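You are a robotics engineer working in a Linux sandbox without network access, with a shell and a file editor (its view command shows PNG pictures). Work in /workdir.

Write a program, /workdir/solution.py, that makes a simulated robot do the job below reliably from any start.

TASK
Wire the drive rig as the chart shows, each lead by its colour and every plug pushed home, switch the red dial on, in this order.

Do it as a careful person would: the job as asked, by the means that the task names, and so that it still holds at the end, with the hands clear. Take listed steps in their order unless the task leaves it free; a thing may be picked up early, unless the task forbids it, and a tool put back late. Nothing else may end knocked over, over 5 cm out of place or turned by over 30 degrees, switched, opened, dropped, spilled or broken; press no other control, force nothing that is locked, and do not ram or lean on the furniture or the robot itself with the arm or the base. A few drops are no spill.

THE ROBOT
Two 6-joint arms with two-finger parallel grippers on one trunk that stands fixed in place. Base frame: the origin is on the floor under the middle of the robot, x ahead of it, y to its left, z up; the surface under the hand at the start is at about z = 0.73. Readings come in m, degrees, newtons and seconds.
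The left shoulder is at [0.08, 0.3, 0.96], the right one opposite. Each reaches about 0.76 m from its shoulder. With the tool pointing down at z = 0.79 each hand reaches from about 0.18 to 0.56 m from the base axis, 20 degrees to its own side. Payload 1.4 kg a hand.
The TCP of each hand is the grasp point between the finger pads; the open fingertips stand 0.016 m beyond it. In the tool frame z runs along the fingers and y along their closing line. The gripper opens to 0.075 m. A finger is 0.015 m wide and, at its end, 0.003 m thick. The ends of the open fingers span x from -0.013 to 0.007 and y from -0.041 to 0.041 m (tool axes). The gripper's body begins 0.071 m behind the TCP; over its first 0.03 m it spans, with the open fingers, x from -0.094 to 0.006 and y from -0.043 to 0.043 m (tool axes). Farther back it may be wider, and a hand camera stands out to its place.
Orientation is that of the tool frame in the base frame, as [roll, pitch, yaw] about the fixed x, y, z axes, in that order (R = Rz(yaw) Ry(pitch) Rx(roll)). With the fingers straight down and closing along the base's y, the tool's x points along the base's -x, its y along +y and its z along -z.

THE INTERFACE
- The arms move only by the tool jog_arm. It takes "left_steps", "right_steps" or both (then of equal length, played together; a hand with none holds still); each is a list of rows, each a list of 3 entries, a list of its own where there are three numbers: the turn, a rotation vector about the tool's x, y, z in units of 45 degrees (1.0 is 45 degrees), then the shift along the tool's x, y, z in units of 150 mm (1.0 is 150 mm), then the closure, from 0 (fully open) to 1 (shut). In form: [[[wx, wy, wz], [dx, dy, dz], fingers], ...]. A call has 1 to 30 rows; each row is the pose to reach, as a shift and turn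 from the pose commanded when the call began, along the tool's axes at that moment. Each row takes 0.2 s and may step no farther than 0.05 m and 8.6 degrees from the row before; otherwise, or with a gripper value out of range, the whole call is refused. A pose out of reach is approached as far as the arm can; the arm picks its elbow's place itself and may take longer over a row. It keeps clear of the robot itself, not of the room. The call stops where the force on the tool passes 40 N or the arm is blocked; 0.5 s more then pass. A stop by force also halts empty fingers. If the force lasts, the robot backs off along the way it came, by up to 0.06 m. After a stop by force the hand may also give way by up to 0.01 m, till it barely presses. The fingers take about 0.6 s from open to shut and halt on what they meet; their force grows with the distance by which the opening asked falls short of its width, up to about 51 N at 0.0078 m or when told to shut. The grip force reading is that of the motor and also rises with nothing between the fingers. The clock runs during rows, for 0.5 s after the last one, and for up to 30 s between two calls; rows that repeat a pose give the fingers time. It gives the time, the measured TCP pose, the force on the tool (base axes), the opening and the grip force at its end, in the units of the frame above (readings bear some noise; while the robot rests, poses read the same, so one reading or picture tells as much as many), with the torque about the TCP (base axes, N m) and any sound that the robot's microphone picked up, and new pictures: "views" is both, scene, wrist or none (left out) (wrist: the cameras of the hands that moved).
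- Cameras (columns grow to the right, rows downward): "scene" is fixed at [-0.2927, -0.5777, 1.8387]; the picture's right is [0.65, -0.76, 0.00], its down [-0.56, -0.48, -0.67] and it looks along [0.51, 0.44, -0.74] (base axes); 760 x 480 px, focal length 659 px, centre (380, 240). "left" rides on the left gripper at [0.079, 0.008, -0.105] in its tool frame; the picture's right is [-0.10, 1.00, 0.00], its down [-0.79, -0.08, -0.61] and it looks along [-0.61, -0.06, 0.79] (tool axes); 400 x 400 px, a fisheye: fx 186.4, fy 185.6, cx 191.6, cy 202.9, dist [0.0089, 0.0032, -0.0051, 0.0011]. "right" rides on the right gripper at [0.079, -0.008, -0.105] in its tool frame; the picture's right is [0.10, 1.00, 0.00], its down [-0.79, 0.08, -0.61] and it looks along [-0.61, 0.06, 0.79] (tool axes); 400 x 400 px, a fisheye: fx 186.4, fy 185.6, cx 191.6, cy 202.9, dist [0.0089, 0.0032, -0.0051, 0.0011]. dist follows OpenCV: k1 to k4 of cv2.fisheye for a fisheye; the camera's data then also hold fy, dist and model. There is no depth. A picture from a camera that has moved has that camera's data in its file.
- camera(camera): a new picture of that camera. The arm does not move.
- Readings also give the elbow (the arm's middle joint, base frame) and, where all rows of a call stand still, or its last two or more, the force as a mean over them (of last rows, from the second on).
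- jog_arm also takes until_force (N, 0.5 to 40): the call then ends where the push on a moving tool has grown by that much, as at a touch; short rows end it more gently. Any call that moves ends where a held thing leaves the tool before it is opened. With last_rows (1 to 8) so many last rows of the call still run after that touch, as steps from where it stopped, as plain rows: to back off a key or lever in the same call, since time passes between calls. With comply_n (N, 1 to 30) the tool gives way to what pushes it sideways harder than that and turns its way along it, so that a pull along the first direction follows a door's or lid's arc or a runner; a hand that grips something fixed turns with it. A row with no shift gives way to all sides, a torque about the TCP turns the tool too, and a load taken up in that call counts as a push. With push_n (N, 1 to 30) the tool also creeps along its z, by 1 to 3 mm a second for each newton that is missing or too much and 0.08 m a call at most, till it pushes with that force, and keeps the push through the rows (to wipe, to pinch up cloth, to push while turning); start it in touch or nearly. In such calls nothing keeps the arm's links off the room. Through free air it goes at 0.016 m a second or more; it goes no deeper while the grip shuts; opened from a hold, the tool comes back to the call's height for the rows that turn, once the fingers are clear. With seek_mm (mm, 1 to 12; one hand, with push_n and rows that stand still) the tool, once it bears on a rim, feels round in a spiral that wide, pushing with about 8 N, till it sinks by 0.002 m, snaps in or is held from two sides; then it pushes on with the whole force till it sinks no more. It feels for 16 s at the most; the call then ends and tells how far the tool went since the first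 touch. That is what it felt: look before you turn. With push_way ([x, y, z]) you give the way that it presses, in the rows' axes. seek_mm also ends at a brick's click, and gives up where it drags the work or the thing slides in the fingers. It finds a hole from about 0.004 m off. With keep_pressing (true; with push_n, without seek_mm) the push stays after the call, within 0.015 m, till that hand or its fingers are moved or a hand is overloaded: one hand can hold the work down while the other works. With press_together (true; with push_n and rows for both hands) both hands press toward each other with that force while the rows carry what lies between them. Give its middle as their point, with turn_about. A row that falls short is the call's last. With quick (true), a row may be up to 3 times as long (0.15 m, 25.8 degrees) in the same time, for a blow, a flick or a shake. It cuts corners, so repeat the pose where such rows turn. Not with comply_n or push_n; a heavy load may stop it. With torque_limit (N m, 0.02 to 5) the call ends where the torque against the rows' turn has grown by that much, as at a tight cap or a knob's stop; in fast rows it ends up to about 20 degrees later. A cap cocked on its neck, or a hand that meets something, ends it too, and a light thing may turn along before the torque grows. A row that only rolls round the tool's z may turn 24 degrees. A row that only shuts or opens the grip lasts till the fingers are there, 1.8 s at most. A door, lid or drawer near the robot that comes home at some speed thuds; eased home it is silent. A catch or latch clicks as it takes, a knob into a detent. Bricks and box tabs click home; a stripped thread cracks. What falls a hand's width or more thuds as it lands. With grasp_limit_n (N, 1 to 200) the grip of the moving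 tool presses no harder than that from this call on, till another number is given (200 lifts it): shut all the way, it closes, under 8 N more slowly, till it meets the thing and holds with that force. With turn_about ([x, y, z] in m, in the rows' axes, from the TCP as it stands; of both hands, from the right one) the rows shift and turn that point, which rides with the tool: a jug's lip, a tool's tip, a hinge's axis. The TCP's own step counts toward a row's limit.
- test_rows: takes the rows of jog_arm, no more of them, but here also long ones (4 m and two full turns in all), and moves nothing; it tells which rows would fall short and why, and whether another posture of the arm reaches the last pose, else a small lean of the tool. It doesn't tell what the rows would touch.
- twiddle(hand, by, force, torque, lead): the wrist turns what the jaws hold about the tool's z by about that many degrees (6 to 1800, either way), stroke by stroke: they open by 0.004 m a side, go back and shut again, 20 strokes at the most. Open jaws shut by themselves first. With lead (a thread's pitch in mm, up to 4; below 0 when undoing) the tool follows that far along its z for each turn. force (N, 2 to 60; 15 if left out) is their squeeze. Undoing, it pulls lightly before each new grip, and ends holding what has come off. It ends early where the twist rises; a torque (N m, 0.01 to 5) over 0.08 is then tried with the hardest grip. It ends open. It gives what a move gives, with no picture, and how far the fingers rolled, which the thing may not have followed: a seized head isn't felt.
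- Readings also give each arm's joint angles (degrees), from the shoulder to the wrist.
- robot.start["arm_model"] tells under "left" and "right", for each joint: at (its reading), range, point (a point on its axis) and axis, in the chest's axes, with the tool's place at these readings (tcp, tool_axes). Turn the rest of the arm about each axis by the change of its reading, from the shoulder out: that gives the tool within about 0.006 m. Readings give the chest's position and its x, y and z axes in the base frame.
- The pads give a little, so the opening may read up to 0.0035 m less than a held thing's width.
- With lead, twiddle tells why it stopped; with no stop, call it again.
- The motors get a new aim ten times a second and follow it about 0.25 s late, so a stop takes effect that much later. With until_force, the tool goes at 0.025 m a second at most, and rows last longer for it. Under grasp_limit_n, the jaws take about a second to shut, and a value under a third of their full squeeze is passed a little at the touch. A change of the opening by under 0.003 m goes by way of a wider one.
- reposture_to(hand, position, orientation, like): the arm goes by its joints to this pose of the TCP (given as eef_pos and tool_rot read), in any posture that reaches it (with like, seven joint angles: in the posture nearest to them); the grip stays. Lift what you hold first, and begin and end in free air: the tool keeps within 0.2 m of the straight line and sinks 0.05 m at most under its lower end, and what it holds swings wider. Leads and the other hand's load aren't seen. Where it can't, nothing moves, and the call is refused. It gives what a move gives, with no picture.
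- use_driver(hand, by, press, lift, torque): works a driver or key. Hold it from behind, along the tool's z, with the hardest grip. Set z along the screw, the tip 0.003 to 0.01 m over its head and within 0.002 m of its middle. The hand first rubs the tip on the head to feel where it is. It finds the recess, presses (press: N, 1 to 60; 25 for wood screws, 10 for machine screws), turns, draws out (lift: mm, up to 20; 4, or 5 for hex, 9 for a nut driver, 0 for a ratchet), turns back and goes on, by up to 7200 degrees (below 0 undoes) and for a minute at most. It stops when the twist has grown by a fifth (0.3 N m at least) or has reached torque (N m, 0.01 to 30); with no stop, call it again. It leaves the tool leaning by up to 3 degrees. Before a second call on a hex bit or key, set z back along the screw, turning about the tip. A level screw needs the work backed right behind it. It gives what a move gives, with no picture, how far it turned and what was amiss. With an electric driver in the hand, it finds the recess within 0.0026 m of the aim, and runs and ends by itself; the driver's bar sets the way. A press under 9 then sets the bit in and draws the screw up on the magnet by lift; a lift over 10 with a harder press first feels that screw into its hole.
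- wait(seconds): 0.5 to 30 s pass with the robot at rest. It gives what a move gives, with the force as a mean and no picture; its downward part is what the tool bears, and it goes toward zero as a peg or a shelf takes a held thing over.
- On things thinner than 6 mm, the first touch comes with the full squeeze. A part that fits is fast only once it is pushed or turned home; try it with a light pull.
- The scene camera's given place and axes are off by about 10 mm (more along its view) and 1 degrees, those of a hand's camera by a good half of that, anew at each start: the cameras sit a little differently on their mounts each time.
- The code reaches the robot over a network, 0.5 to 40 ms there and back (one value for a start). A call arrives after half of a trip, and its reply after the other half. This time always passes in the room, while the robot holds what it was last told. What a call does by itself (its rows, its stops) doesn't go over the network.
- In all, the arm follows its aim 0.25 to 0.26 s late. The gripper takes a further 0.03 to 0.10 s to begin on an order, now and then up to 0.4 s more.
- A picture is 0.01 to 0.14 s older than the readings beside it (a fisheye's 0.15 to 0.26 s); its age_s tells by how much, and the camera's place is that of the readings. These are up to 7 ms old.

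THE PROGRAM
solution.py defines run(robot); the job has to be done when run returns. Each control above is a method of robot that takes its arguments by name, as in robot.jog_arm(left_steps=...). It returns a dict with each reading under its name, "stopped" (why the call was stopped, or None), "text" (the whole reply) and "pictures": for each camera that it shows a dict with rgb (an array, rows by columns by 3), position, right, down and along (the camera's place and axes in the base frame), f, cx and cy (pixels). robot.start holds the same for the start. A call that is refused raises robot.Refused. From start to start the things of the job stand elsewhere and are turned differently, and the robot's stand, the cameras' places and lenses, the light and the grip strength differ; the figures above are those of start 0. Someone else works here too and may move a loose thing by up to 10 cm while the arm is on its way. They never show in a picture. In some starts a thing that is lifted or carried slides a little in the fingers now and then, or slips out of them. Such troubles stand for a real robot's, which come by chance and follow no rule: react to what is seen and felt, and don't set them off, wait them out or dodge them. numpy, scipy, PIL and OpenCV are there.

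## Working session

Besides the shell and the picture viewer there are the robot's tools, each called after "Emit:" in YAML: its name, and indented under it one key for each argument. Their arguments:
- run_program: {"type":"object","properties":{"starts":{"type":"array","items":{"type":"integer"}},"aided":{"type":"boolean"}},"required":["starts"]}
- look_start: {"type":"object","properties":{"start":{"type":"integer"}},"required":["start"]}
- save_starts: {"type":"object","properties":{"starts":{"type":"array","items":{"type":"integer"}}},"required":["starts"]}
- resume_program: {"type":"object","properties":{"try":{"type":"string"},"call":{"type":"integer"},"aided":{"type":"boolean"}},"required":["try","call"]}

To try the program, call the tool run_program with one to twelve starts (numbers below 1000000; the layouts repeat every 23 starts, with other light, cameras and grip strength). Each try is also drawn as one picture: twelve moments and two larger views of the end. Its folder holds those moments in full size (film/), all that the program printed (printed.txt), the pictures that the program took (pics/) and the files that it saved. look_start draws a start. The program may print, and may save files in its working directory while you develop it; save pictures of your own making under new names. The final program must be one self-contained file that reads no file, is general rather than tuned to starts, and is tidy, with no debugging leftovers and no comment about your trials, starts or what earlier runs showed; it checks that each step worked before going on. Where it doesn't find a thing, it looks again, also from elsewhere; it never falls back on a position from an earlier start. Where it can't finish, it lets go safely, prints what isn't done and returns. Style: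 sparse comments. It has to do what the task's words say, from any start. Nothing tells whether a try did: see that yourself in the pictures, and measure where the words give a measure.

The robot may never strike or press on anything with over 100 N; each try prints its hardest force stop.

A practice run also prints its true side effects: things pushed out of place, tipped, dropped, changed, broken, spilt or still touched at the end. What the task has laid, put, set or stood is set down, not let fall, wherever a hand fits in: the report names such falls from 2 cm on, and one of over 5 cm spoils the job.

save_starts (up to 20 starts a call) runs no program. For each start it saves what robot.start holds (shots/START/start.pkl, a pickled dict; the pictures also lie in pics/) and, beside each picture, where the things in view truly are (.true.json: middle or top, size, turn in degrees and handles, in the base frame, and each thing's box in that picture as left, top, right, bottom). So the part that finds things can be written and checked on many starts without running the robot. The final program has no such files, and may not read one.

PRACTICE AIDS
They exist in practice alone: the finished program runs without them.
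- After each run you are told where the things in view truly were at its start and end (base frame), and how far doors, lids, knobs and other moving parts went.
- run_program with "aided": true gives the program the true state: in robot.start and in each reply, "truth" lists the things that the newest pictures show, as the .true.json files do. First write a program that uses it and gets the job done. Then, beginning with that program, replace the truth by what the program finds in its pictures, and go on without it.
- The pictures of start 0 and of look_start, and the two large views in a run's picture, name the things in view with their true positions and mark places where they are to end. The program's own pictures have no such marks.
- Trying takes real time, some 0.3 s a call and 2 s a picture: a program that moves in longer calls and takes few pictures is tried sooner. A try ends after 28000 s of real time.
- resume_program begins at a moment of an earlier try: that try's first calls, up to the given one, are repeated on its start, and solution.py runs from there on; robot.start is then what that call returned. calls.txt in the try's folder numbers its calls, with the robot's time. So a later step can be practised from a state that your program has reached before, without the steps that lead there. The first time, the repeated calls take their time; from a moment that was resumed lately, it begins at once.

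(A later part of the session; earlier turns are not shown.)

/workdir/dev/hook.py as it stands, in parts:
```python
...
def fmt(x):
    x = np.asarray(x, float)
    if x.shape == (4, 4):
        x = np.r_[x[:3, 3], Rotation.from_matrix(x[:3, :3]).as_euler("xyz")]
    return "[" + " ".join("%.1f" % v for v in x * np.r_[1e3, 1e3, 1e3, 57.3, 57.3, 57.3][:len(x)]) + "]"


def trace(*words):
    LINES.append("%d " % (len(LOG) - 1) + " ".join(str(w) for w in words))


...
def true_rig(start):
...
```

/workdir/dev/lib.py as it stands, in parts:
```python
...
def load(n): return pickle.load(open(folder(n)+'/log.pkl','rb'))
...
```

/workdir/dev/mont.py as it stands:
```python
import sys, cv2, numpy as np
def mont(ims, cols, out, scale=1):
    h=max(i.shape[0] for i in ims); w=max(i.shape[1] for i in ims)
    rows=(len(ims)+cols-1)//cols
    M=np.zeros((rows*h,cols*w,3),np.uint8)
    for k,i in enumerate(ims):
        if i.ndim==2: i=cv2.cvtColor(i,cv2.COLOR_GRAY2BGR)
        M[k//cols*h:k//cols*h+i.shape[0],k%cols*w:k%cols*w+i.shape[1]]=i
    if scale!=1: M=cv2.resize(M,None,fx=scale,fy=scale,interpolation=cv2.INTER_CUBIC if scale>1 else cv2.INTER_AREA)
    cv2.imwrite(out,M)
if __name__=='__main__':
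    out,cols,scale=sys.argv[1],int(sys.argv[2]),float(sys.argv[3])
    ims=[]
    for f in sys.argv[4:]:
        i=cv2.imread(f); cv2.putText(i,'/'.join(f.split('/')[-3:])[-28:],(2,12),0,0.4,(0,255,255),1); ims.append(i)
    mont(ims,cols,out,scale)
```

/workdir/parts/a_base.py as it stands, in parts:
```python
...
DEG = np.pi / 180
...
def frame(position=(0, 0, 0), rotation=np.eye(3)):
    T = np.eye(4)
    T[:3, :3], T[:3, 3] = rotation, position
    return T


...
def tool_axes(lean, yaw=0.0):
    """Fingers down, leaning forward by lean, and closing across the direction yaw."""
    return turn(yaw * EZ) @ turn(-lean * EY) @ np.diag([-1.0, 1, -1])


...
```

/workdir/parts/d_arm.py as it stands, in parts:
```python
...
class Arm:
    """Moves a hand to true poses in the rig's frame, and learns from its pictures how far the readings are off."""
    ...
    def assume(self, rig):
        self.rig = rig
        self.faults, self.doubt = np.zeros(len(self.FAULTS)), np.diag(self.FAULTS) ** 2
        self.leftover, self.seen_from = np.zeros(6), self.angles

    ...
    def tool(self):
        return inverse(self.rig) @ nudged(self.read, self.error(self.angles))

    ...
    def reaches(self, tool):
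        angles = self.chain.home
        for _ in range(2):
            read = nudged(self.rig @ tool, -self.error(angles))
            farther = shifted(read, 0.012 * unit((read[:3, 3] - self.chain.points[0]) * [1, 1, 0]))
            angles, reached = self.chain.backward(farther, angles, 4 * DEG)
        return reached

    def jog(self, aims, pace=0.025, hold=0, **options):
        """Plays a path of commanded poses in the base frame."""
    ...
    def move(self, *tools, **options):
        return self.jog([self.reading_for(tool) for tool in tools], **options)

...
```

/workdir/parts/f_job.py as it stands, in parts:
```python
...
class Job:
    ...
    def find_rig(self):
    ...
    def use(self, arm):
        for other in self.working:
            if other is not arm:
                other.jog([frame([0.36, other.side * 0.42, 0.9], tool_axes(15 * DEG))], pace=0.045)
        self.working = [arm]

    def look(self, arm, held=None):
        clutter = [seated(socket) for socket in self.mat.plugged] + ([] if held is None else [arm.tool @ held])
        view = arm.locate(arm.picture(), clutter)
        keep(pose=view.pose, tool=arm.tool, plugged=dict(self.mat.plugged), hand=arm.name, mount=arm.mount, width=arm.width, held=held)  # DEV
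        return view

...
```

```bash
cd /workdir && cat parts/e_plan.py parts/f_job.py
```

```text
# ---------------------------------------------------------------- what lies on the mat

def apart(a, b):
    return np.linalg.norm(a[:2, 3] - b[:2, 3])


def lying(x, y):
    return frame([x, y, 7.4 * MM])


class Plug:
    """A loose plug; fresh tells that it was seen from near by since a lead was last moved."""

    def __init__(self, colour, pose, trust, fresh):
        self.colour, self.pose, self.trust, self.fresh = colour, pose, trust, fresh

    @property
    def y(self):
        return self.pose[1, 3]


class Mat:
    """Where the loose plugs and the cords were last seen, and which sockets hold a plug."""

    def __init__(self):
        self.sightings = {colour: [] for colour in COLOURS}
        self.plugged = {}
        self.cells = grid(np.arange(-0.21, -0.01, 0.003), np.arange(-0.39, 0.39, 0.003), [0.005])
        self.cords = {colour: np.zeros(len(self.cells), bool) for colour in COLOURS}

    def update(self, view):
        def distance(pose):
            return np.linalg.norm(pose[:3, 3] - view.pose[:3, 3])

        pixels = view.project(self.cells)
        seen = view.shows(pixels) & (np.linalg.norm(self.cells - view.pose[:3, 3], axis=-1) < 0.28)
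        for colour, old in self.sightings.items():
            self.cords[colour][seen] = sample(view.coloured(colour), pixels)[seen] > 0.5
            new = [Plug(colour, pose, score * min(1, 0.22 / distance(pose)), distance(pose) < NEAR)
                   for score, pose in find_plugs(view, colour, self.plugged, [plug.pose for plug in old])]
            for plug in old:
                again = [other for other in new if apart(other.pose, plug.pose) < 0.015]
                if not again:
                    plain = view.shows(view.project(apply(plug.pose, CORNERS * PLUG_HALF))).all()
                    if plain and distance(plug.pose) < 0.27:
                        plug.trust, plug.fresh = 0.5 * plug.trust, False
                    new.append(plug)
                elif not again[0].fresh and again[0].trust < plug.trust:
                    new = [other for other in new if other not in again] + [plug]
            self.sightings[colour] = sorted([plug for plug in new if plug.trust > 0.5], key=lambda p: -p.trust)[:4]

    def loose(self, *colours):
        return [plug for colour in colours or COLOURS for plug in self.sightings[colour][:self.lacking(colour)]]

    def lacking(self, colour):
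        return 2 - list(self.plugged.values()).count(colour)

    def take(self, plug):
        for colour, sightings in self.sightings.items():
            self.sightings[colour] = [other for other in sightings if other is not plug]
            for other in sightings:
                other.fresh = False

    def room(self, spots, colour):
        """Free width beside each place for a plug, with the plugs and cords of the other leads in mind."""
        things = [self.cells[self.cords[other], :2] for other in COLOURS if other != colour]
        things += [apply(plug.pose, grid([-0.02, 0, 0.02], [-0.007, 0.007], [0]))[:, :2]
                   for plug in self.loose() if plug.colour != colour]
        things += [grid(np.arange(-0.1, 0, 0.01), [SOCKET_Y[socket]]) for socket in self.plugged]
        off = np.abs(np.vstack(things + [[[1, 1]]]) - spots[:, None])
        return np.hypot(2 * np.maximum(off[..., 0] - 0.02, 0), off[..., 1]).min(1)


# ---------------------------------------------------------------- planning

Move = namedtuple("Move", "plug place socket")
LEANS, LEAN_COSTS = np.array([27, 36, 16]) * DEG, np.array([0, 0.3, 0.4])


def grasp_pose(plug, lean):
    yaw = heading(plug)
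    lowest = turn(-lean * EY) @ [-7 * MM, 0, -16 * MM]
    return frame(plug[:3, 3] * [1, 1, 0] + turn(yaw * EZ) @ ([-7 * MM, 0, 2 * MM] - lowest), tool_axes(lean, yaw))


class Planner:
    """Chooses moves that neither drag a lead nor twist it nor hang a cord over a loose plug."""

    def __init__(self, arms, mat, chart):
        self.arms, self.mat = arms, mat
        self.sockets = {colour: sorted(sockets, key=SOCKET_Y.get) for colour, sockets in chart.items()}
        self.known_reach, self.lead = {}, None

    def reach(self, pose):
        """The cost of taking a plug in this pose, by arm and lean."""
        key = tuple(np.round(pose[:2, 3] / 0.005)) + (round(heading(pose) / DEG),)
        if key not in self.known_reach:
            reached = [[arm.reaches(grasp_pose(pose, lean)) for lean in LEANS] for arm in self.arms]
            side = (self.arms[0].rig @ pose)[1, 3]
            self.known_reach[key] = np.where(reached, LEAN_COSTS + np.maximum([[-side], [side]], 0), np.inf)
        return self.known_reach[key]

    def hand_for(self, *poses):
        costs = np.max([self.reach(pose) for pose in poses], 0)
        if not np.isfinite(costs.min()):
            return None
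        arm, lean = np.unravel_index(costs.argmin(), costs.shape)
        return self.arms[arm], LEANS[lean]

    def pairs(self, colour):
        """A lead's loose plugs, each with its socket."""
        return list(zip(sorted(self.mat.loose(colour), key=lambda plug: plug.y),
                        [socket for socket in self.sockets[colour] if socket not in self.mat.plugged]))

    def choose_lead(self, colours):
        """Leads with far to go come first, unless they would cover others that have."""
        ways = [(plug, abs(SOCKET_Y[socket] - plug.y)) for colour in colours for plug, socket in self.pairs(colour)]

        def hindrance(colour):
            right, left = (SOCKET_Y[socket] for socket in self.sockets[colour])
            return sum(-way if plug.colour == colour else way * (right + 0.02 < plug.y < left - 0.02)
                       for plug, way in ways)

        if self.lead not in colours:
            self.lead = min(colours, key=hindrance)
        return self.lead

    def next_move(self, colours):
        lead = self.choose_lead(colours)
        short = [Move(plug, seated(socket), socket) for colour in colours if colour != lead
                 for plug, socket in self.pairs(colour)
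                 if abs(plug.y - SOCKET_Y[socket]) < 0.07 and self.hand_for(plug.pose, seated(socket))]
        move = short[0] if short else self.walk(lead)
        return (move.socket and self.clearing(move)) or move

    def clearing(self, move):
        """A move that takes a loose plug from under the cord that move will hang up, if there is one."""
        line = SOCKET_Y[move.socket]
        lines = np.array([y for socket, y in SOCKET_Y.items() if socket not in self.mat.plugged])
        for plug, socket in (pair for colour in self.sockets for pair in self.pairs(colour)):
            if plug is not move.plug and abs(plug.y - line) < 0.024 and plug.pose[0, 3] > -0.15:
                spots = grid([-0.06], plug.y + np.arange(-0.1, 0.101, 0.004))
                ys = spots[:, 1]
                room = np.minimum(self.mat.room(spots, plug.colour), np.abs(ys - line) - 0.004)
                for mate in self.mat.loose(plug.colour):
                    if mate is not plug:
                        room = np.minimum(room, (ys - mate.y) * np.sign(plug.y - mate.y) - 0.008)
                costs = (4 * ramp(room, 0.033, 0) + 8 * np.abs(ys - plug.y) + 2 * np.abs(ys - SOCKET_Y[socket])
                         + ramp(np.abs(ys[:, None] - lines).min(1), 0.036, 0.02) + 9 * (np.abs(ys - line) < 0.028))
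                place = lying(*spots[costs.argmin()])
                if self.hand_for(plug.pose, place):
                    return Move(plug, place, None)
        return None

    def places(self, colour):
        """Places where a plug can be set down, and what speaks against each."""
        places = []
        for x in (-0.06, -0.1):
            spots = grid([x], np.arange(-0.375, 0.376, 0.005))
            room = self.mat.room(spots, colour)
            for first in range(0, len(spots), 4):
                best = first + room[first:first + 4].argmax()
                if room[best] > 0.012:
                    places.append((lying(*spots[best]), 5 * ramp(room[best], 0.045, 0.012) ** 3 + 25 * (-0.06 - x)))
        return places

    def walk(self, colour):
        """The first of the cheapest moves that walk a lead to its sockets, plug by plug."""
        sockets, loose, places = self.sockets[colour], [plug for plug, _ in self.pairs(colour)], self.places(colour)
        poses = [seated(socket) for socket in sockets] + [plug.pose for plug in loose] + [pose for pose, _ in places]
        xy, reach = np.array(poses)[:, :2, 3], np.array([self.reach(pose).ravel() for pose in poses])
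        carry = np.maximum(reach[:, None], reach).min(2) + 1
        carry += np.r_[0, 0, [np.inf] * len(loose), [cost for _, cost in places]]
        carry[:2] = np.inf
        span, order = np.linalg.norm(xy[:, None] - xy, axis=2), xy[:, 1] - xy[:, None, 1]
        strain = (np.maximum(span - 0.24, 0) / 0.06) ** 2 + 20 * (order < 0.033) + 1.5 * ramp(np.abs(order), 0.06, 0.03)
        to_go = np.full(span.shape, np.inf)
        to_go[0, 1] = 0
        for _ in range(8):
            after = to_go + strain
            to_go = np.minimum(to_go, np.minimum((carry[:, :, None] + after).min(1), (after[:, None] + carry).min(2)))
        unplugged = iter((2, 3))
        right, left = (k if socket in self.mat.plugged else next(unplugged) for k, socket in enumerate(sockets))
        options = np.array([carry[right] + after[:, left], carry[left] + after[right]])
        if not np.isfinite(options.min()):
            raise Trouble(f"no hand reaches the {colour} lead")
        end, to = np.unravel_index(options.argmin(), options.shape)
        trace("walk cost %.2f" % options.min())  # DEV
        return Move(loose[(right, left)[end] - 2], poses[to], sockets[to] if to < 2 else None)


# ---------------------------------------------------------------- the job

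class Job:
    def __init__(self, robot):
        self.arms = [Arm(robot, "left"), Arm(robot, "right")]
        self.working, self.mat, self.planner = list(self.arms), Mat(), None

    def calibrate(self, arm):
        shots = []
        for opening in (0.06, 0.02):
            arm.opening = opening
            arm.move(frame([0.33, arm.side * 0.17, 0.815], tool_axes(-8 * DEG)), hold=3)
            shots.append((arm.picture(), arm.width))
        nominal = arm.mount  # DEV
        arm.mount = fit_mount(arm.mount, shots)
        trace("mount", fmt(difference(arm.mount, nominal)))  # DEV

    def find_rig(self):
        views = []
        for arm in self.arms:
            self.calibrate(arm)
            arm.move(frame([0.37, arm.side * 0.13, 0.88], tool_axes(20 * DEG)), hold=2)
            views.append(arm.picture())
        rig = search_rig(views)
        trace("rig", fmt(rig))  # DEV
        for arm, view in zip(self.arms, views):
            arm.assume(rig)
            self.mat.update(arm.locate(view))

    def use(self, arm):
        for other in self.working:
            if other is not arm:
                other.jog([frame([0.36, other.side * 0.42, 0.9], tool_axes(15 * DEG))], pace=0.045)
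        self.working = [arm]

    def look(self, arm, held=None):
        clutter = [seated(socket) for socket in self.mat.plugged] + ([] if held is None else [arm.tool @ held])
        view = arm.locate(arm.picture(), clutter)
        keep(pose=view.pose, tool=arm.tool, plugged=dict(self.mat.plugged), hand=arm.name, mount=arm.mount, width=arm.width, held=held)  # DEV
        return view

    def look_from(self, arm, *path):
        self.use(arm)
        arm.opening = OPENING
        arm.move(*path, pace=0.04, hold=2)
        view = self.look(arm)
        self.mat.update(view)
        keep(pose=view.pose, plugs=[p.pose for p in self.mat.loose()])  # DEV
        return view

    def look_at(self, x, y):
        for back in (0, 0.04, 0.08):
            spot = lying(np.clip(x - back, -0.13, -0.06), np.clip(y, -0.38, 0.38))
            hand = self.planner.hand_for(spot)
            if hand:
                return self.look_from(hand[0], shifted(grasp_pose(spot, hand[1]), HOVER * EZ))

    def pick(self, arm, lean, plug):
        colour, pose = plug.colour, plug.pose
        self.look_from(arm, shifted(grasp_pose(pose, lean), HOVER * EZ))
        plug = next((other for other in self.mat.loose(colour) if other.fresh and apart(other.pose, pose) < 0.02
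                     and abs(wrap(heading(other.pose) - heading(pose))) < 25 * DEG), None)
        if not plug:
            raise Trouble(f"the {colour} plug is not where it was")
        trace("hover", fmt(plug.pose), truth(colour, plug.pose))  # DEV
        arm.move(shifted(grasp_pose(plug.pose, lean), 0.022 * EZ), pace=0.02, hold=2)
        view = self.look(arm)
        pose, fit = fit_plug(view, view.coloured(colour), plug.pose, np.r_[1 * MM, 2 * MM, 0.3 * MM, 1 * DEG, 1 * DEG, 3 * DEG])
        trace("near", fmt(pose), "%.2f" % fit, truth(colour, pose))  # DEV
        keep(pose=view.pose, plugs=[pose])  # DEV
        grasp = grasp_pose(pose, lean)
        arm.move(shifted(grasp, 0.015 * EZ), grasp, pace=0.008, hold=1)
        arm.settle(grasp, 1.5 * MM, 2)
        arm.grip(0)
        view = self.look(arm)
        held, fit = fit_held(view, colour, arm.tool, between_pads(inverse(arm.tool) @ pose), 1)
        trace("gripped", arm.width, fmt(arm.tool @ held), "held", fmt(held), "%.2f" % fit, truth(colour, arm.tool @ held))  # DEV
        keep(pose=view.pose, plugs=[arm.tool @ held])  # DEV
        if not 0.0125 < arm.width < 0.0155:
            self.let_go(arm)
            raise Trouble(f"the fingers did not close well on the {colour} plug")
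        self.mat.take(plug)
        return held

    def carry(self, arm, held, goal):
        here, lane = arm.tool @ held, min(goal[0, 3], -0.07)
        over = [shifted(here, (CARRY_HEIGHT - here[2, 3]) * EZ)]
        if abs(goal[1, 3] - here[1, 3]) > 0.045:
            over += [frame([min(here[0, 3], lane), here[1, 3], CARRY_HEIGHT], here[:3, :3]), frame([lane, goal[1, 3], CARRY_HEIGHT])]
        arm.move(*[pose @ inverse(held) for pose in over + [goal]], hold=2)

    def check_hold(self, arm, colour, held):
        if arm.width < 0.011:
            self.let_go(arm)
            raise Trouble(f"the {colour} plug slipped out")
        view = self.look(arm, held)
        now, fit = fit_held(view, colour, arm.tool, held, 4)
        keep(pose=view.pose, plugs=[arm.tool @ now])  # DEV
        slid = difference(arm.tool @ now, arm.tool @ held)
        if np.linalg.norm(slid[:3]) > 1 * MM:
            held = now
        trace("hold", arm.width, fmt(arm.tool @ held), "slid", fmt(slid), "%.2f" % fit, truth(colour, arm.tool @ held))  # DEV
        return held

    def let_go(self, arm):
        arm.jog([arm.read])
        arm.grip(OPENING)
        tool = arm.tool
        self.look_from(arm, shifted(tool, [-0.003, 0, 0.012]), shifted(tool, [-0.006, 0, 0.03]),
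                       frame([min(tool[0, 3], -0.07), tool[1, 3], 0.1], tool[:3, :3]))

    def set_down(self, arm, colour, held, place):
        self.carry(arm, held, shifted(place, 0.025 * EZ))
        held = self.check_hold(arm, colour, held)
        arm.move(place @ inverse(held), pace=0.01, hold=1)
        self.mat.sightings[colour].append(Plug(colour, place, 1.0, False))
        self.let_go(arm)

    def insert(self, arm, colour, held, socket):
        hole = frame([0, SOCKET_Y[socket], SOCKET_Z])
        self.carry(arm, held, shifted(seated(socket), -0.026 * EX))
        held = self.check_hold(arm, colour, held)
        aim = arm.reading_for(shifted(hole, -3 * MM * EX) @ inverse(held @ PIN_TIP))
        for side, up in ((0, 0), (0, 0.8), (0, -1), (1, 0), (-1, 0), (0, 2), (0, -2)):
            ready = shifted(hole, np.array([-3, side, up]) * MM)
            for _ in range(4):
                arm.glide(aim)
                held = self.check_hold(arm, colour, held)
                miss = difference(ready, arm.tool @ held @ PIN_TIP)
                trace("  miss", fmt(miss))  # DEV
                aim = nudged(aim, difference(arm.rig @ ready @ inverse(held @ PIN_TIP), arm.rig @ arm.tool))
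                if np.linalg.norm(miss[1:3]) < 0.7 * MM and np.linalg.norm(miss[3:]) < 2 * DEG:
                    break
            step = arm.rig[:3, :3] @ (miss[:3] + 7 * MM * EX)
            arm.jog([shifted(arm.aim, step)], pace=0.002)
            for force in (17, 22, 26):
                arm.heard = ""
                arm.press(arm.aim, force * EX, hole[:3, 3])
                if "snap" in arm.heard:
                    trace("pushed", socket, (side, up), force, "SNAP")  # DEV
                    self.mat.plugged[socket] = colour
                    return self.let_go(arm)
                held = self.check_hold(arm, colour, held)
                trace("pushed", socket, (side, up), force, fmt(difference(arm.tool @ held @ PIN_TIP, hole)))  # DEV
                if (arm.tool @ held @ PIN_TIP)[0, 3] < 3.5 * MM:
                    break
        raise Trouble(f"the {colour} plug does not go into {socket}")

    def step(self, colours):
        for colour in colours:
            for y in (-0.07, 0.07, 0.2, 0.33, -0.2, -0.33):
                if len(self.mat.loose(colour)) < self.mat.lacking(colour):
                    self.look_at(-0.08, y)
        move = self.planner.next_move(colours)
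        trace("plan", move.plug.colour, fmt(move.plug.pose), "->", move.socket or fmt(move.place[:2, 3]), move.plug.fresh)  # DEV
        if not move.plug.fresh:
            return self.look_at(*move.plug.pose[:2, 3])
        arm, lean = self.planner.hand_for(move.plug.pose, move.place)
        trace("with", arm.name, round(lean / DEG))  # DEV
        held = self.pick(arm, lean, move.plug)
        if move.socket:
            self.insert(arm, move.plug.colour, held, move.socket)
        else:
            self.set_down(arm, move.plug.colour, held, move.place)


def run(robot):
    job = Job(robot)
    job.find_rig()
    chart = {"white": ("PORT 2", "Z MOTOR"), "yellow": ("PORT 4", "DOOR SWITCH"), "green": ("PORT 1", "X MOTOR"),
             "red": ("PORT 3", "Y MOTOR"), "orange": ("PORT 6", "LAMP"), "blue": ("PORT 5", "SHUTTER")}
    job.planner = Planner(job.arms, job.mat, chart)
    troubles = 0
    for _ in range(50):
        colours = [colour for colour in chart if job.mat.lacking(colour)]
        if not colours or troubles > 3:
            break
        try:
            job.step(colours)
        except Trouble as trouble:
            trace("TROUBLE", trouble)  # DEV
            troubles += 1 + 5 * ("go into" in str(trouble))
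    print(job.mat.plugged)
```

```bash
cd /workdir && cat dev/build.py dev/hook.py dev/lib.py dev/see.py dev/replay.py; ls runs | tail -8; ls runs/013_start0
```

```text
import sys,re
args=sys.argv[1:]
final='final' in args
parts=['parts/%s.py'%p for p in ('a_base','b_vision','c_plugs','d_arm')]+['parts/e_plan.py','parts/f_job.py']+[a for a in args if a.endswith('.py')]
s=''.join(open('/workdir/'+p).read() for p in parts)
if final: s=''.join(l for l in s.splitlines(True) if not l.rstrip().endswith('# DEV'))
else: s+=open('/workdir/dev/hook.py').read()
open('/workdir/solution.py','w').write(s.rstrip()+'\n'); compile(s,'s','exec'); print(len(s.splitlines()),'lines')


# ---------------------------------------------------------------- development harness
import pickle, time, traceback
np.set_printoptions(precision=1, suppress=True, linewidth=220)
LOG, NOTES, LINES = [], [], []


def fmt(x):
    x = np.asarray(x, float)
    if x.shape == (4, 4):
        x = np.r_[x[:3, 3], Rotation.from_matrix(x[:3, :3]).as_euler("xyz")]
    return "[" + " ".join("%.1f" % v for v in x * np.r_[1e3, 1e3, 1e3, 57.3, 57.3, 57.3][:len(x)]) + "]"


def trace(*words):
    LINES.append("%d " % (len(LOG) - 1) + " ".join(str(w) for w in words))


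def keep(**what):
    NOTES.append(dict(what, call=len(LOG) - 1))


def true_rig(start):
    Y = dict(red=(.367, .303), yellow=(.233, .169), green=(.099, .035), orange=(-.035, -.099), white=(-.169, -.233), blue=(-.303, -.367))
    A, B = [], []
    for c, ys in Y.items():
        T = sorted([t["centre"] for t in start.get("truth", []) if t["name"] == c + " plug"], key=lambda p: -p[1])
        if len(T) == 2:
            A += ys; B += T
    if len(A) < 4:
        return None
    k = np.polyfit(A, np.array(B)[:, :2], 1)
    return frame([*k[1], 0.738], turn(np.arctan2(-k[0, 0], k[0, 1]) * EZ)) @ frame([0.0588, 0, 0])


def truth(colour, plug):
    rig = true_rig(LOG[0][2])
    T = [t for t in LOG[-1][2].get("truth") or [] if t["name"] == colour + " plug"]
    if rig is None or not T:
        return ""
    t = min(T, key=lambda t: np.linalg.norm(apply(inverse(rig), t["centre"]) - plug[:3, 3]))
    return "ERR " + fmt(plug[:3, 3] - apply(inverse(rig), t["centre"])) + " true yaw %.0f pitch %d" % (t["yaw"] - 90 - heading(rig) / DEG, 90 - t["tilt"])


def packed(reply):
    reply = dict(reply)
    reply["pictures"] = {k: dict(v, rgb=cv2.imencode(".png", np.asarray(v["rgb"]))[1]) for k, v in (reply.get("pictures") or {}).items()}
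    return reply


class Proxy:
    def __init__(self, robot):
        self.robot, self.start, self.Refused = robot, robot.start, robot.Refused
        LOG.append(("start", {}, packed(robot.start)))

    def __getattr__(self, name):
        def call(**kw):
            reply = getattr(self.robot, name)(**kw)
            LOG.append((name, kw, packed(reply)))
            odd = [l for l in reply["text"].split("\n") if not l.startswith(("t:", "left_", "right_", "chest", "left joints", "right joints", "stops so far", "stopped in"))]
            if name != "camera" and (odd or reply["stopped"]):
                trace("REPLY", reply["stopped"], "|", " / ".join(odd)[:400])
            return reply
        return call


job = run


def run(robot):
    began = time.time()
    try:
        job(Proxy(robot))
    except BaseException:
        trace(traceback.format_exc())
        print(traceback.format_exc())
    print("calls", len(LOG), "real %.0f cpu %.0f" % (time.time() - began, time.process_time()))
    open("trace.txt", "w").write("\n".join(LINES) + "\n")
    pickle.dump((LOG, NOTES), open("log.pkl", "wb"))
import sys,pickle,glob
sys.path.insert(0,'/workdir/dev')
exec(''.join(open(f'/workdir/parts/{p}.py').read() for p in('a_base','b_vision','c_plugs','d_arm')))
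run=None
exec(open('/workdir/dev/hook.py').read())
from mont import mont
def folder(n): 
    n=str(n); return glob.glob('/workdir/runs/%s*'%(n if '_' in n else '%03d_'%int(n)))[0]
def load(n): return pickle.load(open(folder(n)+'/log.pkl','rb'))
def unpack(r):
    r=dict(r); r['pictures']={k:dict(v,rgb=cv2.imdecode(v['rgb'],1)) for k,v in r['pictures'].items()}; return r
def pic(L,i,cam=None):
    p=unpack(L[i][2])['pictures']; return p[cam] if cam else list(p.values())[0]
def draw(view,scale,crop=None,plugs=(),marks=False,points=(),label=''):
    im=cv2.resize(view.rgb[:,:,::-1].copy(),None,fx=scale,fy=scale,interpolation=cv2.INTER_CUBIC)
    def dots(P,c,r=1):
        for u in view.project(P):
            if np.abs(u).max()<2000: cv2.circle(im,tuple(((u+.5)*scale*16-8).round().astype(int).tolist()),int(r*16),c,-1,cv2.LINE_AA,4)
    if view.pose is not None:
        for p in plugs:
            pts=list(plug_outline((inverse(p)@view.pose)[:3,3]))[0]; dots(apply(p,pts),(255,0,255),.8); dots(apply(p,[[.0232,0,0]]),(255,255,0),1.3)
        if marks: dots(MARKS.points,(0,255,0),.6)
        if len(points): dots(np.array(points),(0,255,255))
    im=im[::-1,::-1]
    if crop: im=im[int(crop[1]*scale):int(crop[3]*scale),int(crop[0]*scale):int(crop[2]*scale)]
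    im=np.ascontiguousarray(im); cv2.putText(im,label,(2,16),0,0.55,(0,255,255),1); return im
# see.py run cols scale crop idx... ; idx: n, a-b; flags m (marks) r (raw)
from lib import *
L,N=load(sys.argv[1]); cols,scale,crop=int(sys.argv[2]),float(sys.argv[3]),eval(sys.argv[4]); idx=[]
for a in sys.argv[5:]:
    if '-' in a: x,y=a.split('-'); idx+=[i for i in range(int(x),min(int(y)+1,len(L))) if L[i][2]['pictures']]
    elif a.isdigit(): idx.append(int(a))
ims=[]
for i in idx:
    while not L[i][2]['pictures']: i-=1
    v=View(pic(L,i)); plugs=[];pts=[]
    for n in N:
        if n['call']==i and 'pose' in n and 'r' not in sys.argv: v.pose=n['pose']; plugs+=list(n.get('plugs',[])); pts+=list(n.get('points',[]))
    ims.append(draw(v,scale,crop,plugs,'m' in sys.argv,pts,str(i)))
mont(ims,cols,'/workdir/v/a.png'); print(len(ims))
# replays a run's replies through the present code; stops at the first call that differs in kind or at 'upto'
from lib import *
class Stop(BaseException): pass
class Fake:
    class Refused(Exception): pass
    def __init__(s,L,upto): s.L=L; s.i=0; s.upto=upto; s.start=unpack(L[0][2])
    def __getattr__(s,name):
        def call(**kw):
            s.i+=1
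            if s.i>min(s.upto,len(s.L)-1) or s.L[s.i][0]!=name: raise Stop(s.i)
            return unpack(s.L[s.i][2])
        return call
def replay(n,upto=10**9,patch=None):
    G={}; exec(compile(open('/workdir/solution.py').read(),'/workdir/solution.py','exec'),G)
    G['VIEWS']={}; prep=G['Arm'].prepare
    def prepare(self,view): 
        G['VIEWS'][len(G['LOG'])-1]=view; view.arm=self; return prep(self,view)
    G['Arm'].prepare=prepare; G['packed']=lambda r:{k:v for k,v in r.items() if k!='pictures'}
    if patch: patch(G)
    try: G['job'](G['Proxy'](Fake(load(n)[0],upto)))
    except Stop as e: print('stopped at',e)
    except Exception: print(traceback.format_exc()[-700:])
    return G
010_start0
011_start0
012_start0
012_start1
013_start0
013_start2
013_start3
013_start4
calls.txt
film
film.png
log.pkl
pics
printed.txt
solution.py
trace.txt
```

View /workdir/runs/013_start0/film.png

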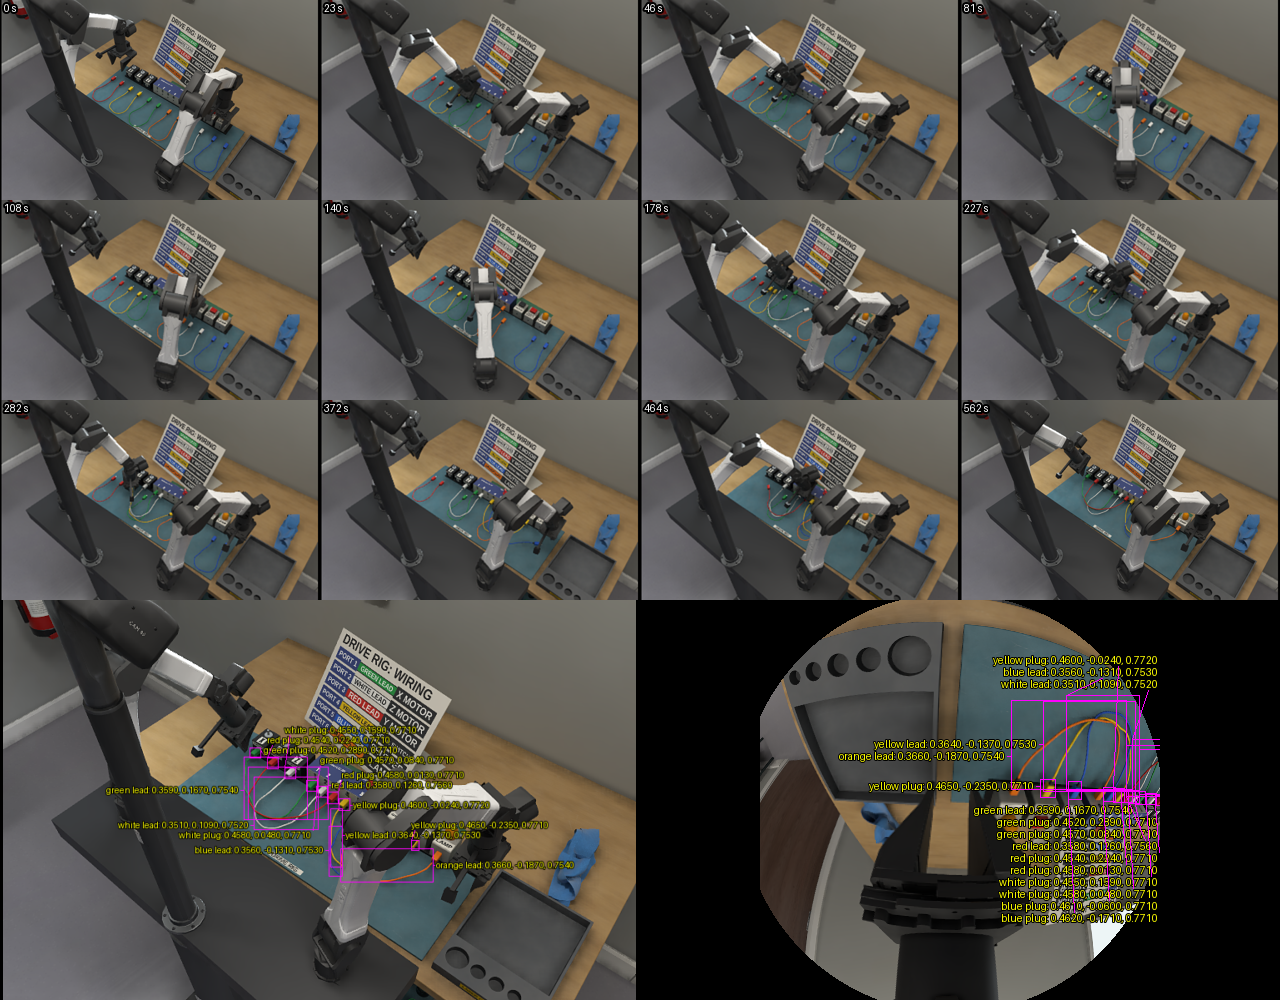

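```bash
cd /workdir && cat runs/013_start0/printed.txt | head -40; tail -3 runs/013_start0/calls.txt | cut -c1-200; grep -E " (plan.*True|TROUBLE|pushed|REPLY s)" runs/013_start0/trace.txt | cut -c1-110 | head -60; ls start0/pics; cat shots/0/pics/*scene*.true.json | head -c 1500
```

```text
{'PORT 1': 'green', 'PORT 6': 'orange', 'Z MOTOR': 'white', 'PORT 2': 'white', 'PORT 4': 'yellow', 'DOOR SWITCH': 'yellow', 'PORT 5': 'blue', 'SHUTTER': 'blue', 'PORT 3': 'red', 'Y MOTOR': 'red', 'LAMP': 'orange', 'X MOTOR': 'green'}
calls 440 real 702 cpu 56
437 560.2 s jog_arm
438 562.0 s jog_arm
439 562.0 s camera
15 plan green [-58.0 98.9 7.5 0.6 -0.3 -2.5] -> [-60.0 130.9] True
30 plan green [-58.7 34.8 7.5 -1.0 -0.2 0.9] -> PORT 1 True
46 pushed PORT 1 (0, 0) 17 SNAP
53 plan orange [-58.5 -98.7 7.5 -0.0 -0.1 0.3] -> [-60.0 -126.7] True
68 plan orange [-58.2 -34.3 7.5 1.0 -0.0 0.7] -> PORT 6 True
84 pushed PORT 6 (0, 0) 17 SNAP
88 plan white [-58.8 -169.1 7.5 0.7 -0.0 -0.4] -> [-60.0 45.0] True
105 plan white [-59.5 -218.5 7.4 0.4 -0.8 -56.5] -> [-60.0 -20.0] True
122 plan yellow [-58.7 169.1 7.6 1.0 -0.4 0.4] -> [-60.0 201.1] True
139 plan white [-60.6 43.6 7.5 0.9 -0.1 25.5] -> Z MOTOR True
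157 pushed Z MOTOR (0, 0) 17 SNAP
164 plan white [-56.4 -15.6 7.5 -1.2 0.7 -30.6] -> PORT 2 True
183 pushed PORT 2 (0, 0) 17 SNAP
187 plan yellow [-59.2 201.0 7.5 -0.4 0.1 8.6] -> [-60.0 -40.0] True
204 plan yellow [-60.9 -38.2 7.5 0.8 -0.1 -27.5] -> [-60.0 -55.0] True
223 plan yellow [-62.4 223.2 7.5 0.1 -0.4 49.3] -> PORT 4 True
241 pushed PORT 4 (0, 0) 17 SNAP
245 plan yellow [-63.0 -56.1 7.4 -3.3 0.1 -11.5] -> DOOR SWITCH True
266 pushed DOOR SWITCH (0, 0) 17 SNAP
270 plan blue [-59.4 -303.1 7.5 -0.3 -0.0 -0.4] -> PORT 5 True
285 pushed PORT 5 (0, 0) 17 SNAP
291 plan blue [-73.6 -328.5 7.5 0.7 2.6 -61.5] -> SHUTTER True
306 pushed SHUTTER (0, 0) 17 SNAP
313 plan red [-59.9 303.1 7.5 0.7 -0.1 -0.0] -> [-60.0 200.0] True
330 plan red [-58.6 365.2 7.4 -4.0 0.1 17.0] -> [-60.0 260.0] True
346 plan red [-58.4 198.6 7.5 -1.8 -0.2 -16.1] -> PORT 3 True
364 pushed PORT 3 (0, 0) 17 SNAP
370 plan red [-57.6 251.4 7.5 -0.9 -0.3 51.5] -> Y MOTOR True
385 pushed Y MOTOR (0, 0) 17 SNAP
392 plan orange [-59.5 -127.4 7.5 -1.3 -0.3 0.1] -> LAMP True
410 pushed LAMP (0, 0) 17 SNAP
417 plan green [-59.8 130.8 7.5 0.1 -0.0 -1.0] -> X MOTOR True
435 pushed X MOTOR (0, 0) 17 SNAP
000_left.json
000_left.png
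000_right.json
000_right.png
000_scene.json
000_scene.png
{"time_s": 0.0, "things": [{"name": "green lead", "centre": [0.303, 0.057, 0.741], "corners": [[0.239, 0.032, 0.74], [0.391, 0.028, 0.745], [0.39, 0.092, 0.745], [0.263, 0.101, 0.74]], "top_z": 0.745, "box": [306, 245, 371, 304]}, {"name": "green plug", "centre": [0.41, 0.092, 0.745], "size": [0.015, 0.015, 0.046], "yaw": 91.0, "tilt": 90, "foot_top_z": [0.738, 0.753], "box": [347, 233, 362, 247]}, {"name": "green plug", "centre": [0.412, 0.028, 0.745], "size": [0.015, 0.015, 0.046], "yaw": 91.0, "tilt": 90, "foot_top_z": [0.738, 0.753], "box": [370, 247, 384, 261]}, {"name": "red lead", "centre": [0.296, 0.325, 0.741], "corners": [[0.238, 0.355, 0.74], [0.239, 0.292, 0.74], [0.385, 0.296, 0.745], [0.383, 0.36, 0.745]], "top_z": 0.745, "box": [218, 193, 282, 244]}, {"name": "red plug", "centre": [0.404, 0.36, 0.745], "size": [0.015, 0.015, 0.046], "yaw": 91.0, "tilt": 90, "foot_top_z": [0.738, 0.753], "box": [262, 183, 276, 195]}, {"name": "red plug", "centre": [0.405, 0.296, 0.745], "size": [0.015, 0.015, 0.046], "yaw": 91.0, "tilt": 90, "foot_top_z": [0.738, 0.753], "box": [281, 194, 296, 207]}, {"name": "white lead", "centre": [0.31, -0.21, 0.741], "corners": [[0.245, -0.236, 0.74], [0.398, -0.24, 0.745], [0.396, -0.176, 0.745], [0.27, -0.167, 0.74]], "top_z": 0.745, "box": [439, 322, 475, 373]}, {"name": "white plug", "centre": [0.417, -0.176, 0.745], "size": [0.015, 0.015, 0.046], "yaw": 91.0, "tilt": 90, "foot_top_z": [0.738, 0.753]}, {"name": "white plug", "centre": [0
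```

```bash
cd /workdir/dev && python see.py 013_start0 3 1.3 None 6 12 87 244 288 439 r
```

```text
6
```

View /workdir/v/a.png

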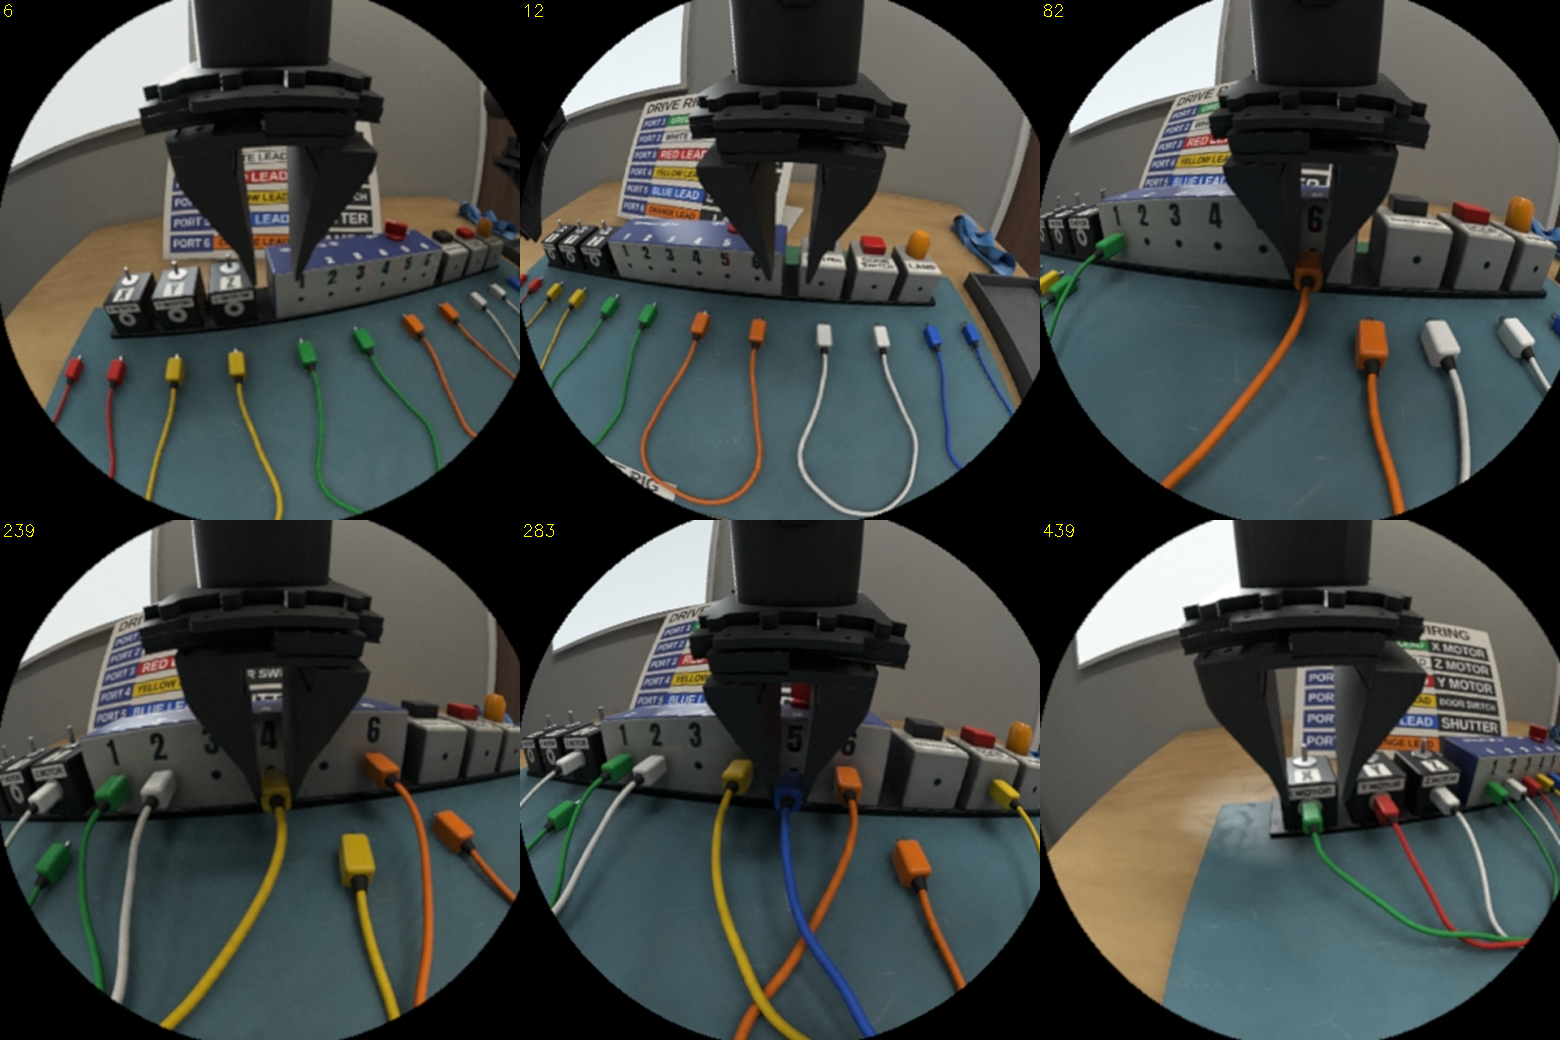

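```bash
cd /workdir/dev && cat > t2.py <<'E'
from lib import *
class R: pass
for s in range(23):
    r=R(); r.start=pickle.load(open(f'/workdir/shots/{s}/start.pkl','rb'))
    import json
    T=json.load(open(glob.glob(f'/workdir/shots/{s}/pics/*scene*.true.json')[0]))['things']
    rig=true_rig(dict(truth=T)); out=''
    for n in('left','right'):
        a=Arm(r,n); a.assume(rig); row=[]
        for yaw in(45,25,0,-25,-45):
            ok=[l for l in range(0,65,5) if a.reaches(frame([.046,-.062,.095],tool_axes(l*DEG,yaw*DEG)))]
            row.append('%2d'%ok[0] if ok else '--')
        out+=' | '+n+' '+' '.join(row)
    print(s,fmt(rig),out)
print(np.degrees(a.chain.limits), a.chain.points, a.chain.tool[:3,3])
E
python t2.py | cut -c1-150
```

```text
0 [471.6 -5.5 738.0 0.0 0.0 1.4]  | left -- 60 35 30 30 | right 15 15 15 15 15
1 [478.8 54.4 738.0 0.0 0.0 -0.6]  | left -- 35 25 25 25 | right 20 20 25 30 --
2 [473.3 -57.8 738.0 0.0 0.0 1.2]  | left -- -- 50 40 40 | right 10 10 10  5  5
3 [477.7 -51.0 738.0 0.0 0.0 1.0]  | left -- -- 50 40 40 | right 10 10 10 10 10
4 [461.7 -4.1 738.0 0.0 0.0 -0.1]  | left -- 55 35 30 30 | right 10 10 10 10 10
5 [483.8 -50.0 738.0 0.0 0.0 0.0]  | left -- -- 50 40 40 | right 10 10 10 10 10
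6 [483.8 -150.0 738.0 0.0 0.0 0.0]  | left -- -- -- 60 60 | right  5  5  5  5  0
7 [476.9 -99.6 738.0 0.0 0.0 -0.6]  | left -- -- 60 50 45 | right  5  5  5  5  0
8 [475.0 -58.5 738.0 0.0 0.0 0.5]  | left -- -- 50 40 40 | right 10 10 10 10  5
9 [485.8 -109.6 738.0 0.0 0.0 0.4]  | left -- -- -- 50 50 | right  5 10 10  5  5
10 [518.7 -51.4 738.0 0.0 0.0 0.6]  | left -- -- 55 45 45 | right 20 20 20 20 30
11 [475.0 -104.6 738.0 0.0 0.0 1.4]  | left -- -- -- 50 45 | right  5  5  5  5  0
12 [488.3 -59.1 738.0 0.0 0.0 0.9]  | left -- -- 50 45 40 | right 10 10 10 10 10
13 [470.2 48.4 738.0 0.0 0.0 0.4]  | left -- 35 25 25 25 | right 20 20 20 25 --
14 [538.1 -109.7 738.0 0.0 0.0 0.3]  | left -- -- -- -- 60 | right 20 20 20 20 25
15 [483.8 -50.0 738.0 0.0 0.0 0.0]  | left -- -- 50 40 40 | right 10 10 10 10 10
16 [533.8 -50.0 738.0 0.0 0.0 0.0]  | left -- -- 60 50 50 | right 25 25 25 25 35
17 [524.3 -105.3 738.0 0.0 0.0 0.7]  | left -- -- -- 60 55 | right 15 15 15 20 20
18 [528.3 -57.7 738.0 0.0 0.0 -0.7]  | left -- -- 60 50 50 | right 20 20 20 25 30
19 [487.8 -55.2 738.0 0.0 0.0 0.8]  | left -- -- 50 40 40 | right 10 10 10 10 10
20 [466.6 -42.9 738.0 0.0 0.0 1.1]  | left -- -- 45 35 35 | right 10 10 10  5  5
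21 [475.9 -60.7 738.0 0.0 0.0 -0.7]  | left -- -- 50 40 40 | right 10 10 10  5  5
22 [472.3 -47.5 738.0 0.0 0.0 1.4]  | left -- -- 45 40 35 | right 10 10 10 10  5
[[-148.  173.]
 [ -88.  118.]
 [   2.  175.]
 [ -88.   88.]
 [   2.  178.]
 [-118.  118.]] [[ 0.1 -0.3  0.9]
 [ 0.1 -0.3  1. ]
 [ 0.2 -0.3  1.2]
 [ 0.4 -0.3  1.1]
 [ 0.5 -0.3  1. ]
 [ 0.4 -0.3  1. ]] [ 0.4 -0.3  0.9]
```

```bash
cd /workdir && cat > dev/x2.py <<'E'


def run(robot):
    job = Job(robot)
    job.find_rig()
    left, right = job.arms
    job.use(right)
    for x, y, z, lean, yaw, op in [(0.046, -0.062, 0.16, 25, 0, 0.075), (0.046, -0.062, 0.125, 25, 0, 0.075), (0.046, -0.062, 0.125, 20, 35, 0.075),
                               (0.046, -0.062, 0.125, 20, -35, 0.075), (0.046, -0.062, 0.125, 20, 75, 0.075), (0.046, -0.062, 0.125, 25, -55, 0.075), (0.08, -0.062, 0.125, 25, 10, 0.075), (0.046, -0.062, 0.115, 25, 35, 0.04),
                               (-0.02, -0.1, 0.2, 50, -20, 0.0), (0.0, -0.1, 0.25, 70, -25, 0.0), (0.03, -0.05, 0.36, 75, 0, 0.0), (0.04, -0.0, 0.33, 75, 10, 0.075), (0.0, -0.12, 0.16, 50, -10, 0.0)]:
        right.opening = op
        tool = frame([x, y, z], tool_axes(lean * DEG, yaw * DEG))
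        trace("pose", x, y, z, lean, yaw, right.reaches(tool))
        if right.reaches(tool) or lean < 30:
            right.move(tool, hold=3)
            job.look(right)
    right.jog([frame([0.36, -0.42, 0.9], tool_axes(15 * DEG))], pace=0.045)
    robot.camera(camera="scene")
E
python dev/build.py dev/x2.py
```

```text
1201 lines
```

Emit:
run_program:
  starts: [2]
  aided: true

```text
start 2: the program ran to its end; ended at 53 s after 41 calls; force stops 0; side effects: none; picture: runs/014_start2/film.png
truly, at the start (base frame, m): green lead middle [0.305, 0.006, 0.741]; green plug middle [0.412, 0.04, 0.745], turned 91.0 degrees; green plug middle [0.414, -0.024, 0.745], turned 91.0 degrees; red lead middle [0.299, 0.274, 0.741]; red plug middle [0.407, 0.308, 0.745], turned 91.0 degrees; red plug middle [0.408, 0.244, 0.745], turned 91.0 degrees; white lead middle [0.31, -0.262, 0.741]; white plug middle [0.418, -0.228, 0.745], turned 91.0 degrees; white plug middle [0.419, -0.292, 0.745], turned 91.0 degrees; blue lead middle [0.313, -0.396, 0.741]; blue plug middle [0.421, -0.362, 0.745], turned 91.0 degrees; blue plug middle [0.422, -0.426, 0.745], turned 91.0 degrees; yellow lead middle [0.302, 0.14, 0.741]; yellow plug middle [0.41, 0.174, 0.745], turned 91.0 degrees; yellow plug middle [0.411, 0.11, 0.745], turned 91.0 degrees; orange lead middle [0.307, -0.128, 0.741]
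truly, at the end (base frame, m): green lead middle [0.305, 0.006, 0.741]; green plug middle [0.412, 0.04, 0.745], turned 91.0 degrees; green plug middle [0.414, -0.024, 0.745], turned 91.0 degrees; red lead middle [0.299, 0.274, 0.741]; red plug middle [0.407, 0.308, 0.745], turned 91.0 degrees; red plug middle [0.408, 0.244, 0.745], turned 91.0 degrees; white lead middle [0.31, -0.262, 0.741]; white plug middle [0.418, -0.228, 0.745], turned 91.0 degrees; white plug middle [0.419, -0.292, 0.745], turned 91.0 degrees; blue lead middle [0.313, -0.396, 0.741]; blue plug middle [0.421, -0.362, 0.745], turned 91.0 degrees; blue plug middle [0.422, -0.426, 0.745], turned 91.0 degrees; yellow lead middle [0.302, 0.14, 0.741]; yellow plug middle [0.41, 0.174, 0.745], turned 91.0 degrees; yellow plug middle [0.411, 0.11, 0.745], turned 91.0 degrees; orange lead middle [0.307, -0.128, 0.741]
calls 42 real 40 cpu 4
```

```bash
cd /workdir/dev && cut -c1-120 ../runs/014_start2/trace.txt | tail -28; python see.py 014_start2 4 1.2 None 13-40 r
```

```text
12   locate left [19.5 12.6 2.2 0.9 -1.7 -0.0] sd [0.6 0.5 0.4 0.1 0.2 0.1] q 0.94
12   locate right [9.8 5.4 -1.9 -1.6 1.3 -1.6] sd [0.6 0.5 0.6 0.1 0.3 0.1] q 0.90
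13 pose 0.046 -0.062 0.16 25 0 True
15   locate right [-1.2 -0.1 1.9 -0.1 -0.0 0.3] sd [0.4 0.2 0.3 0.1 0.2 0.1] q 0.82
15 pose 0.046 -0.062 0.125 25 0 True
17   locate right [0.8 -0.1 -0.3 -0.1 0.3 0.0] sd [0.2 0.2 0.2 0.1 0.1 0.0] q 0.87
17 pose 0.046 -0.062 0.125 20 35 True
19   locate right [1.0 -0.3 1.0 0.6 -0.4 -0.0] sd [0.4 0.2 0.4 0.1 0.3 0.1] q 0.76
19 pose 0.046 -0.062 0.125 20 -35 True
21   locate right [0.4 -2.0 0.8 0.0 -0.3 -0.1] sd [0.3 0.3 0.3 0.2 0.2 0.1] q 0.75
21 pose 0.046 -0.062 0.125 20 75 True
23   locate right [2.3 0.5 -1.5 0.9 0.6 0.3] sd [0.3 0.5 0.6 0.1 0.2 0.1] q 0.81
23 pose 0.046 -0.062 0.125 25 -55 True
25   locate right [1.4 -0.6 -0.7 -0.3 0.4 -0.3] sd [0.5 0.3 0.4 0.4 0.5 0.2] q 0.69
25 pose 0.08 -0.062 0.125 25 10 True
27   locate right [-1.1 -0.1 0.4 0.0 -0.5 0.2] sd [0.4 0.2 0.4 0.1 0.3 0.1] q 0.77
27 pose 0.046 -0.062 0.115 25 35 True
29   locate right [0.3 -1.0 0.2 -0.2 0.1 -0.1] sd [0.2 0.2 0.3 0.1 0.2 0.1] q 0.78
29 pose -0.02 -0.1 0.2 50 -20 True
31   locate right [0.2 -0.1 -1.8 -0.5 0.4 -0.2] sd [0.6 0.4 0.2 0.1 0.2 0.1] q 0.94
31 pose 0.0 -0.1 0.25 70 -25 True
33   locate right [0.0 0.0 0.0 0.0 0.0 0.0] sd [2.2 2.0 2.0 0.7 0.6 0.6] q 0.00
33 pose 0.03 -0.05 0.36 75 0 True
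35   locate right [0.0 0.0 0.0 0.0 0.0 0.0] sd [2.3 2.2 2.2 0.7 0.6 0.6] q 0.00
35 pose 0.04 -0.0 0.33 75 10 True
37   locate right [0.0 0.0 0.0 0.0 0.0 0.0] sd [2.3 2.1 2.2 0.7 0.6 0.6] q 0.00
37 pose 0.0 -0.12 0.16 50 -10 True
39   locate right [-0.1 1.7 0.2 -0.1 0.3 0.2] sd [0.5 0.3 0.2 0.1 0.2 0.1] q 0.89
13
```

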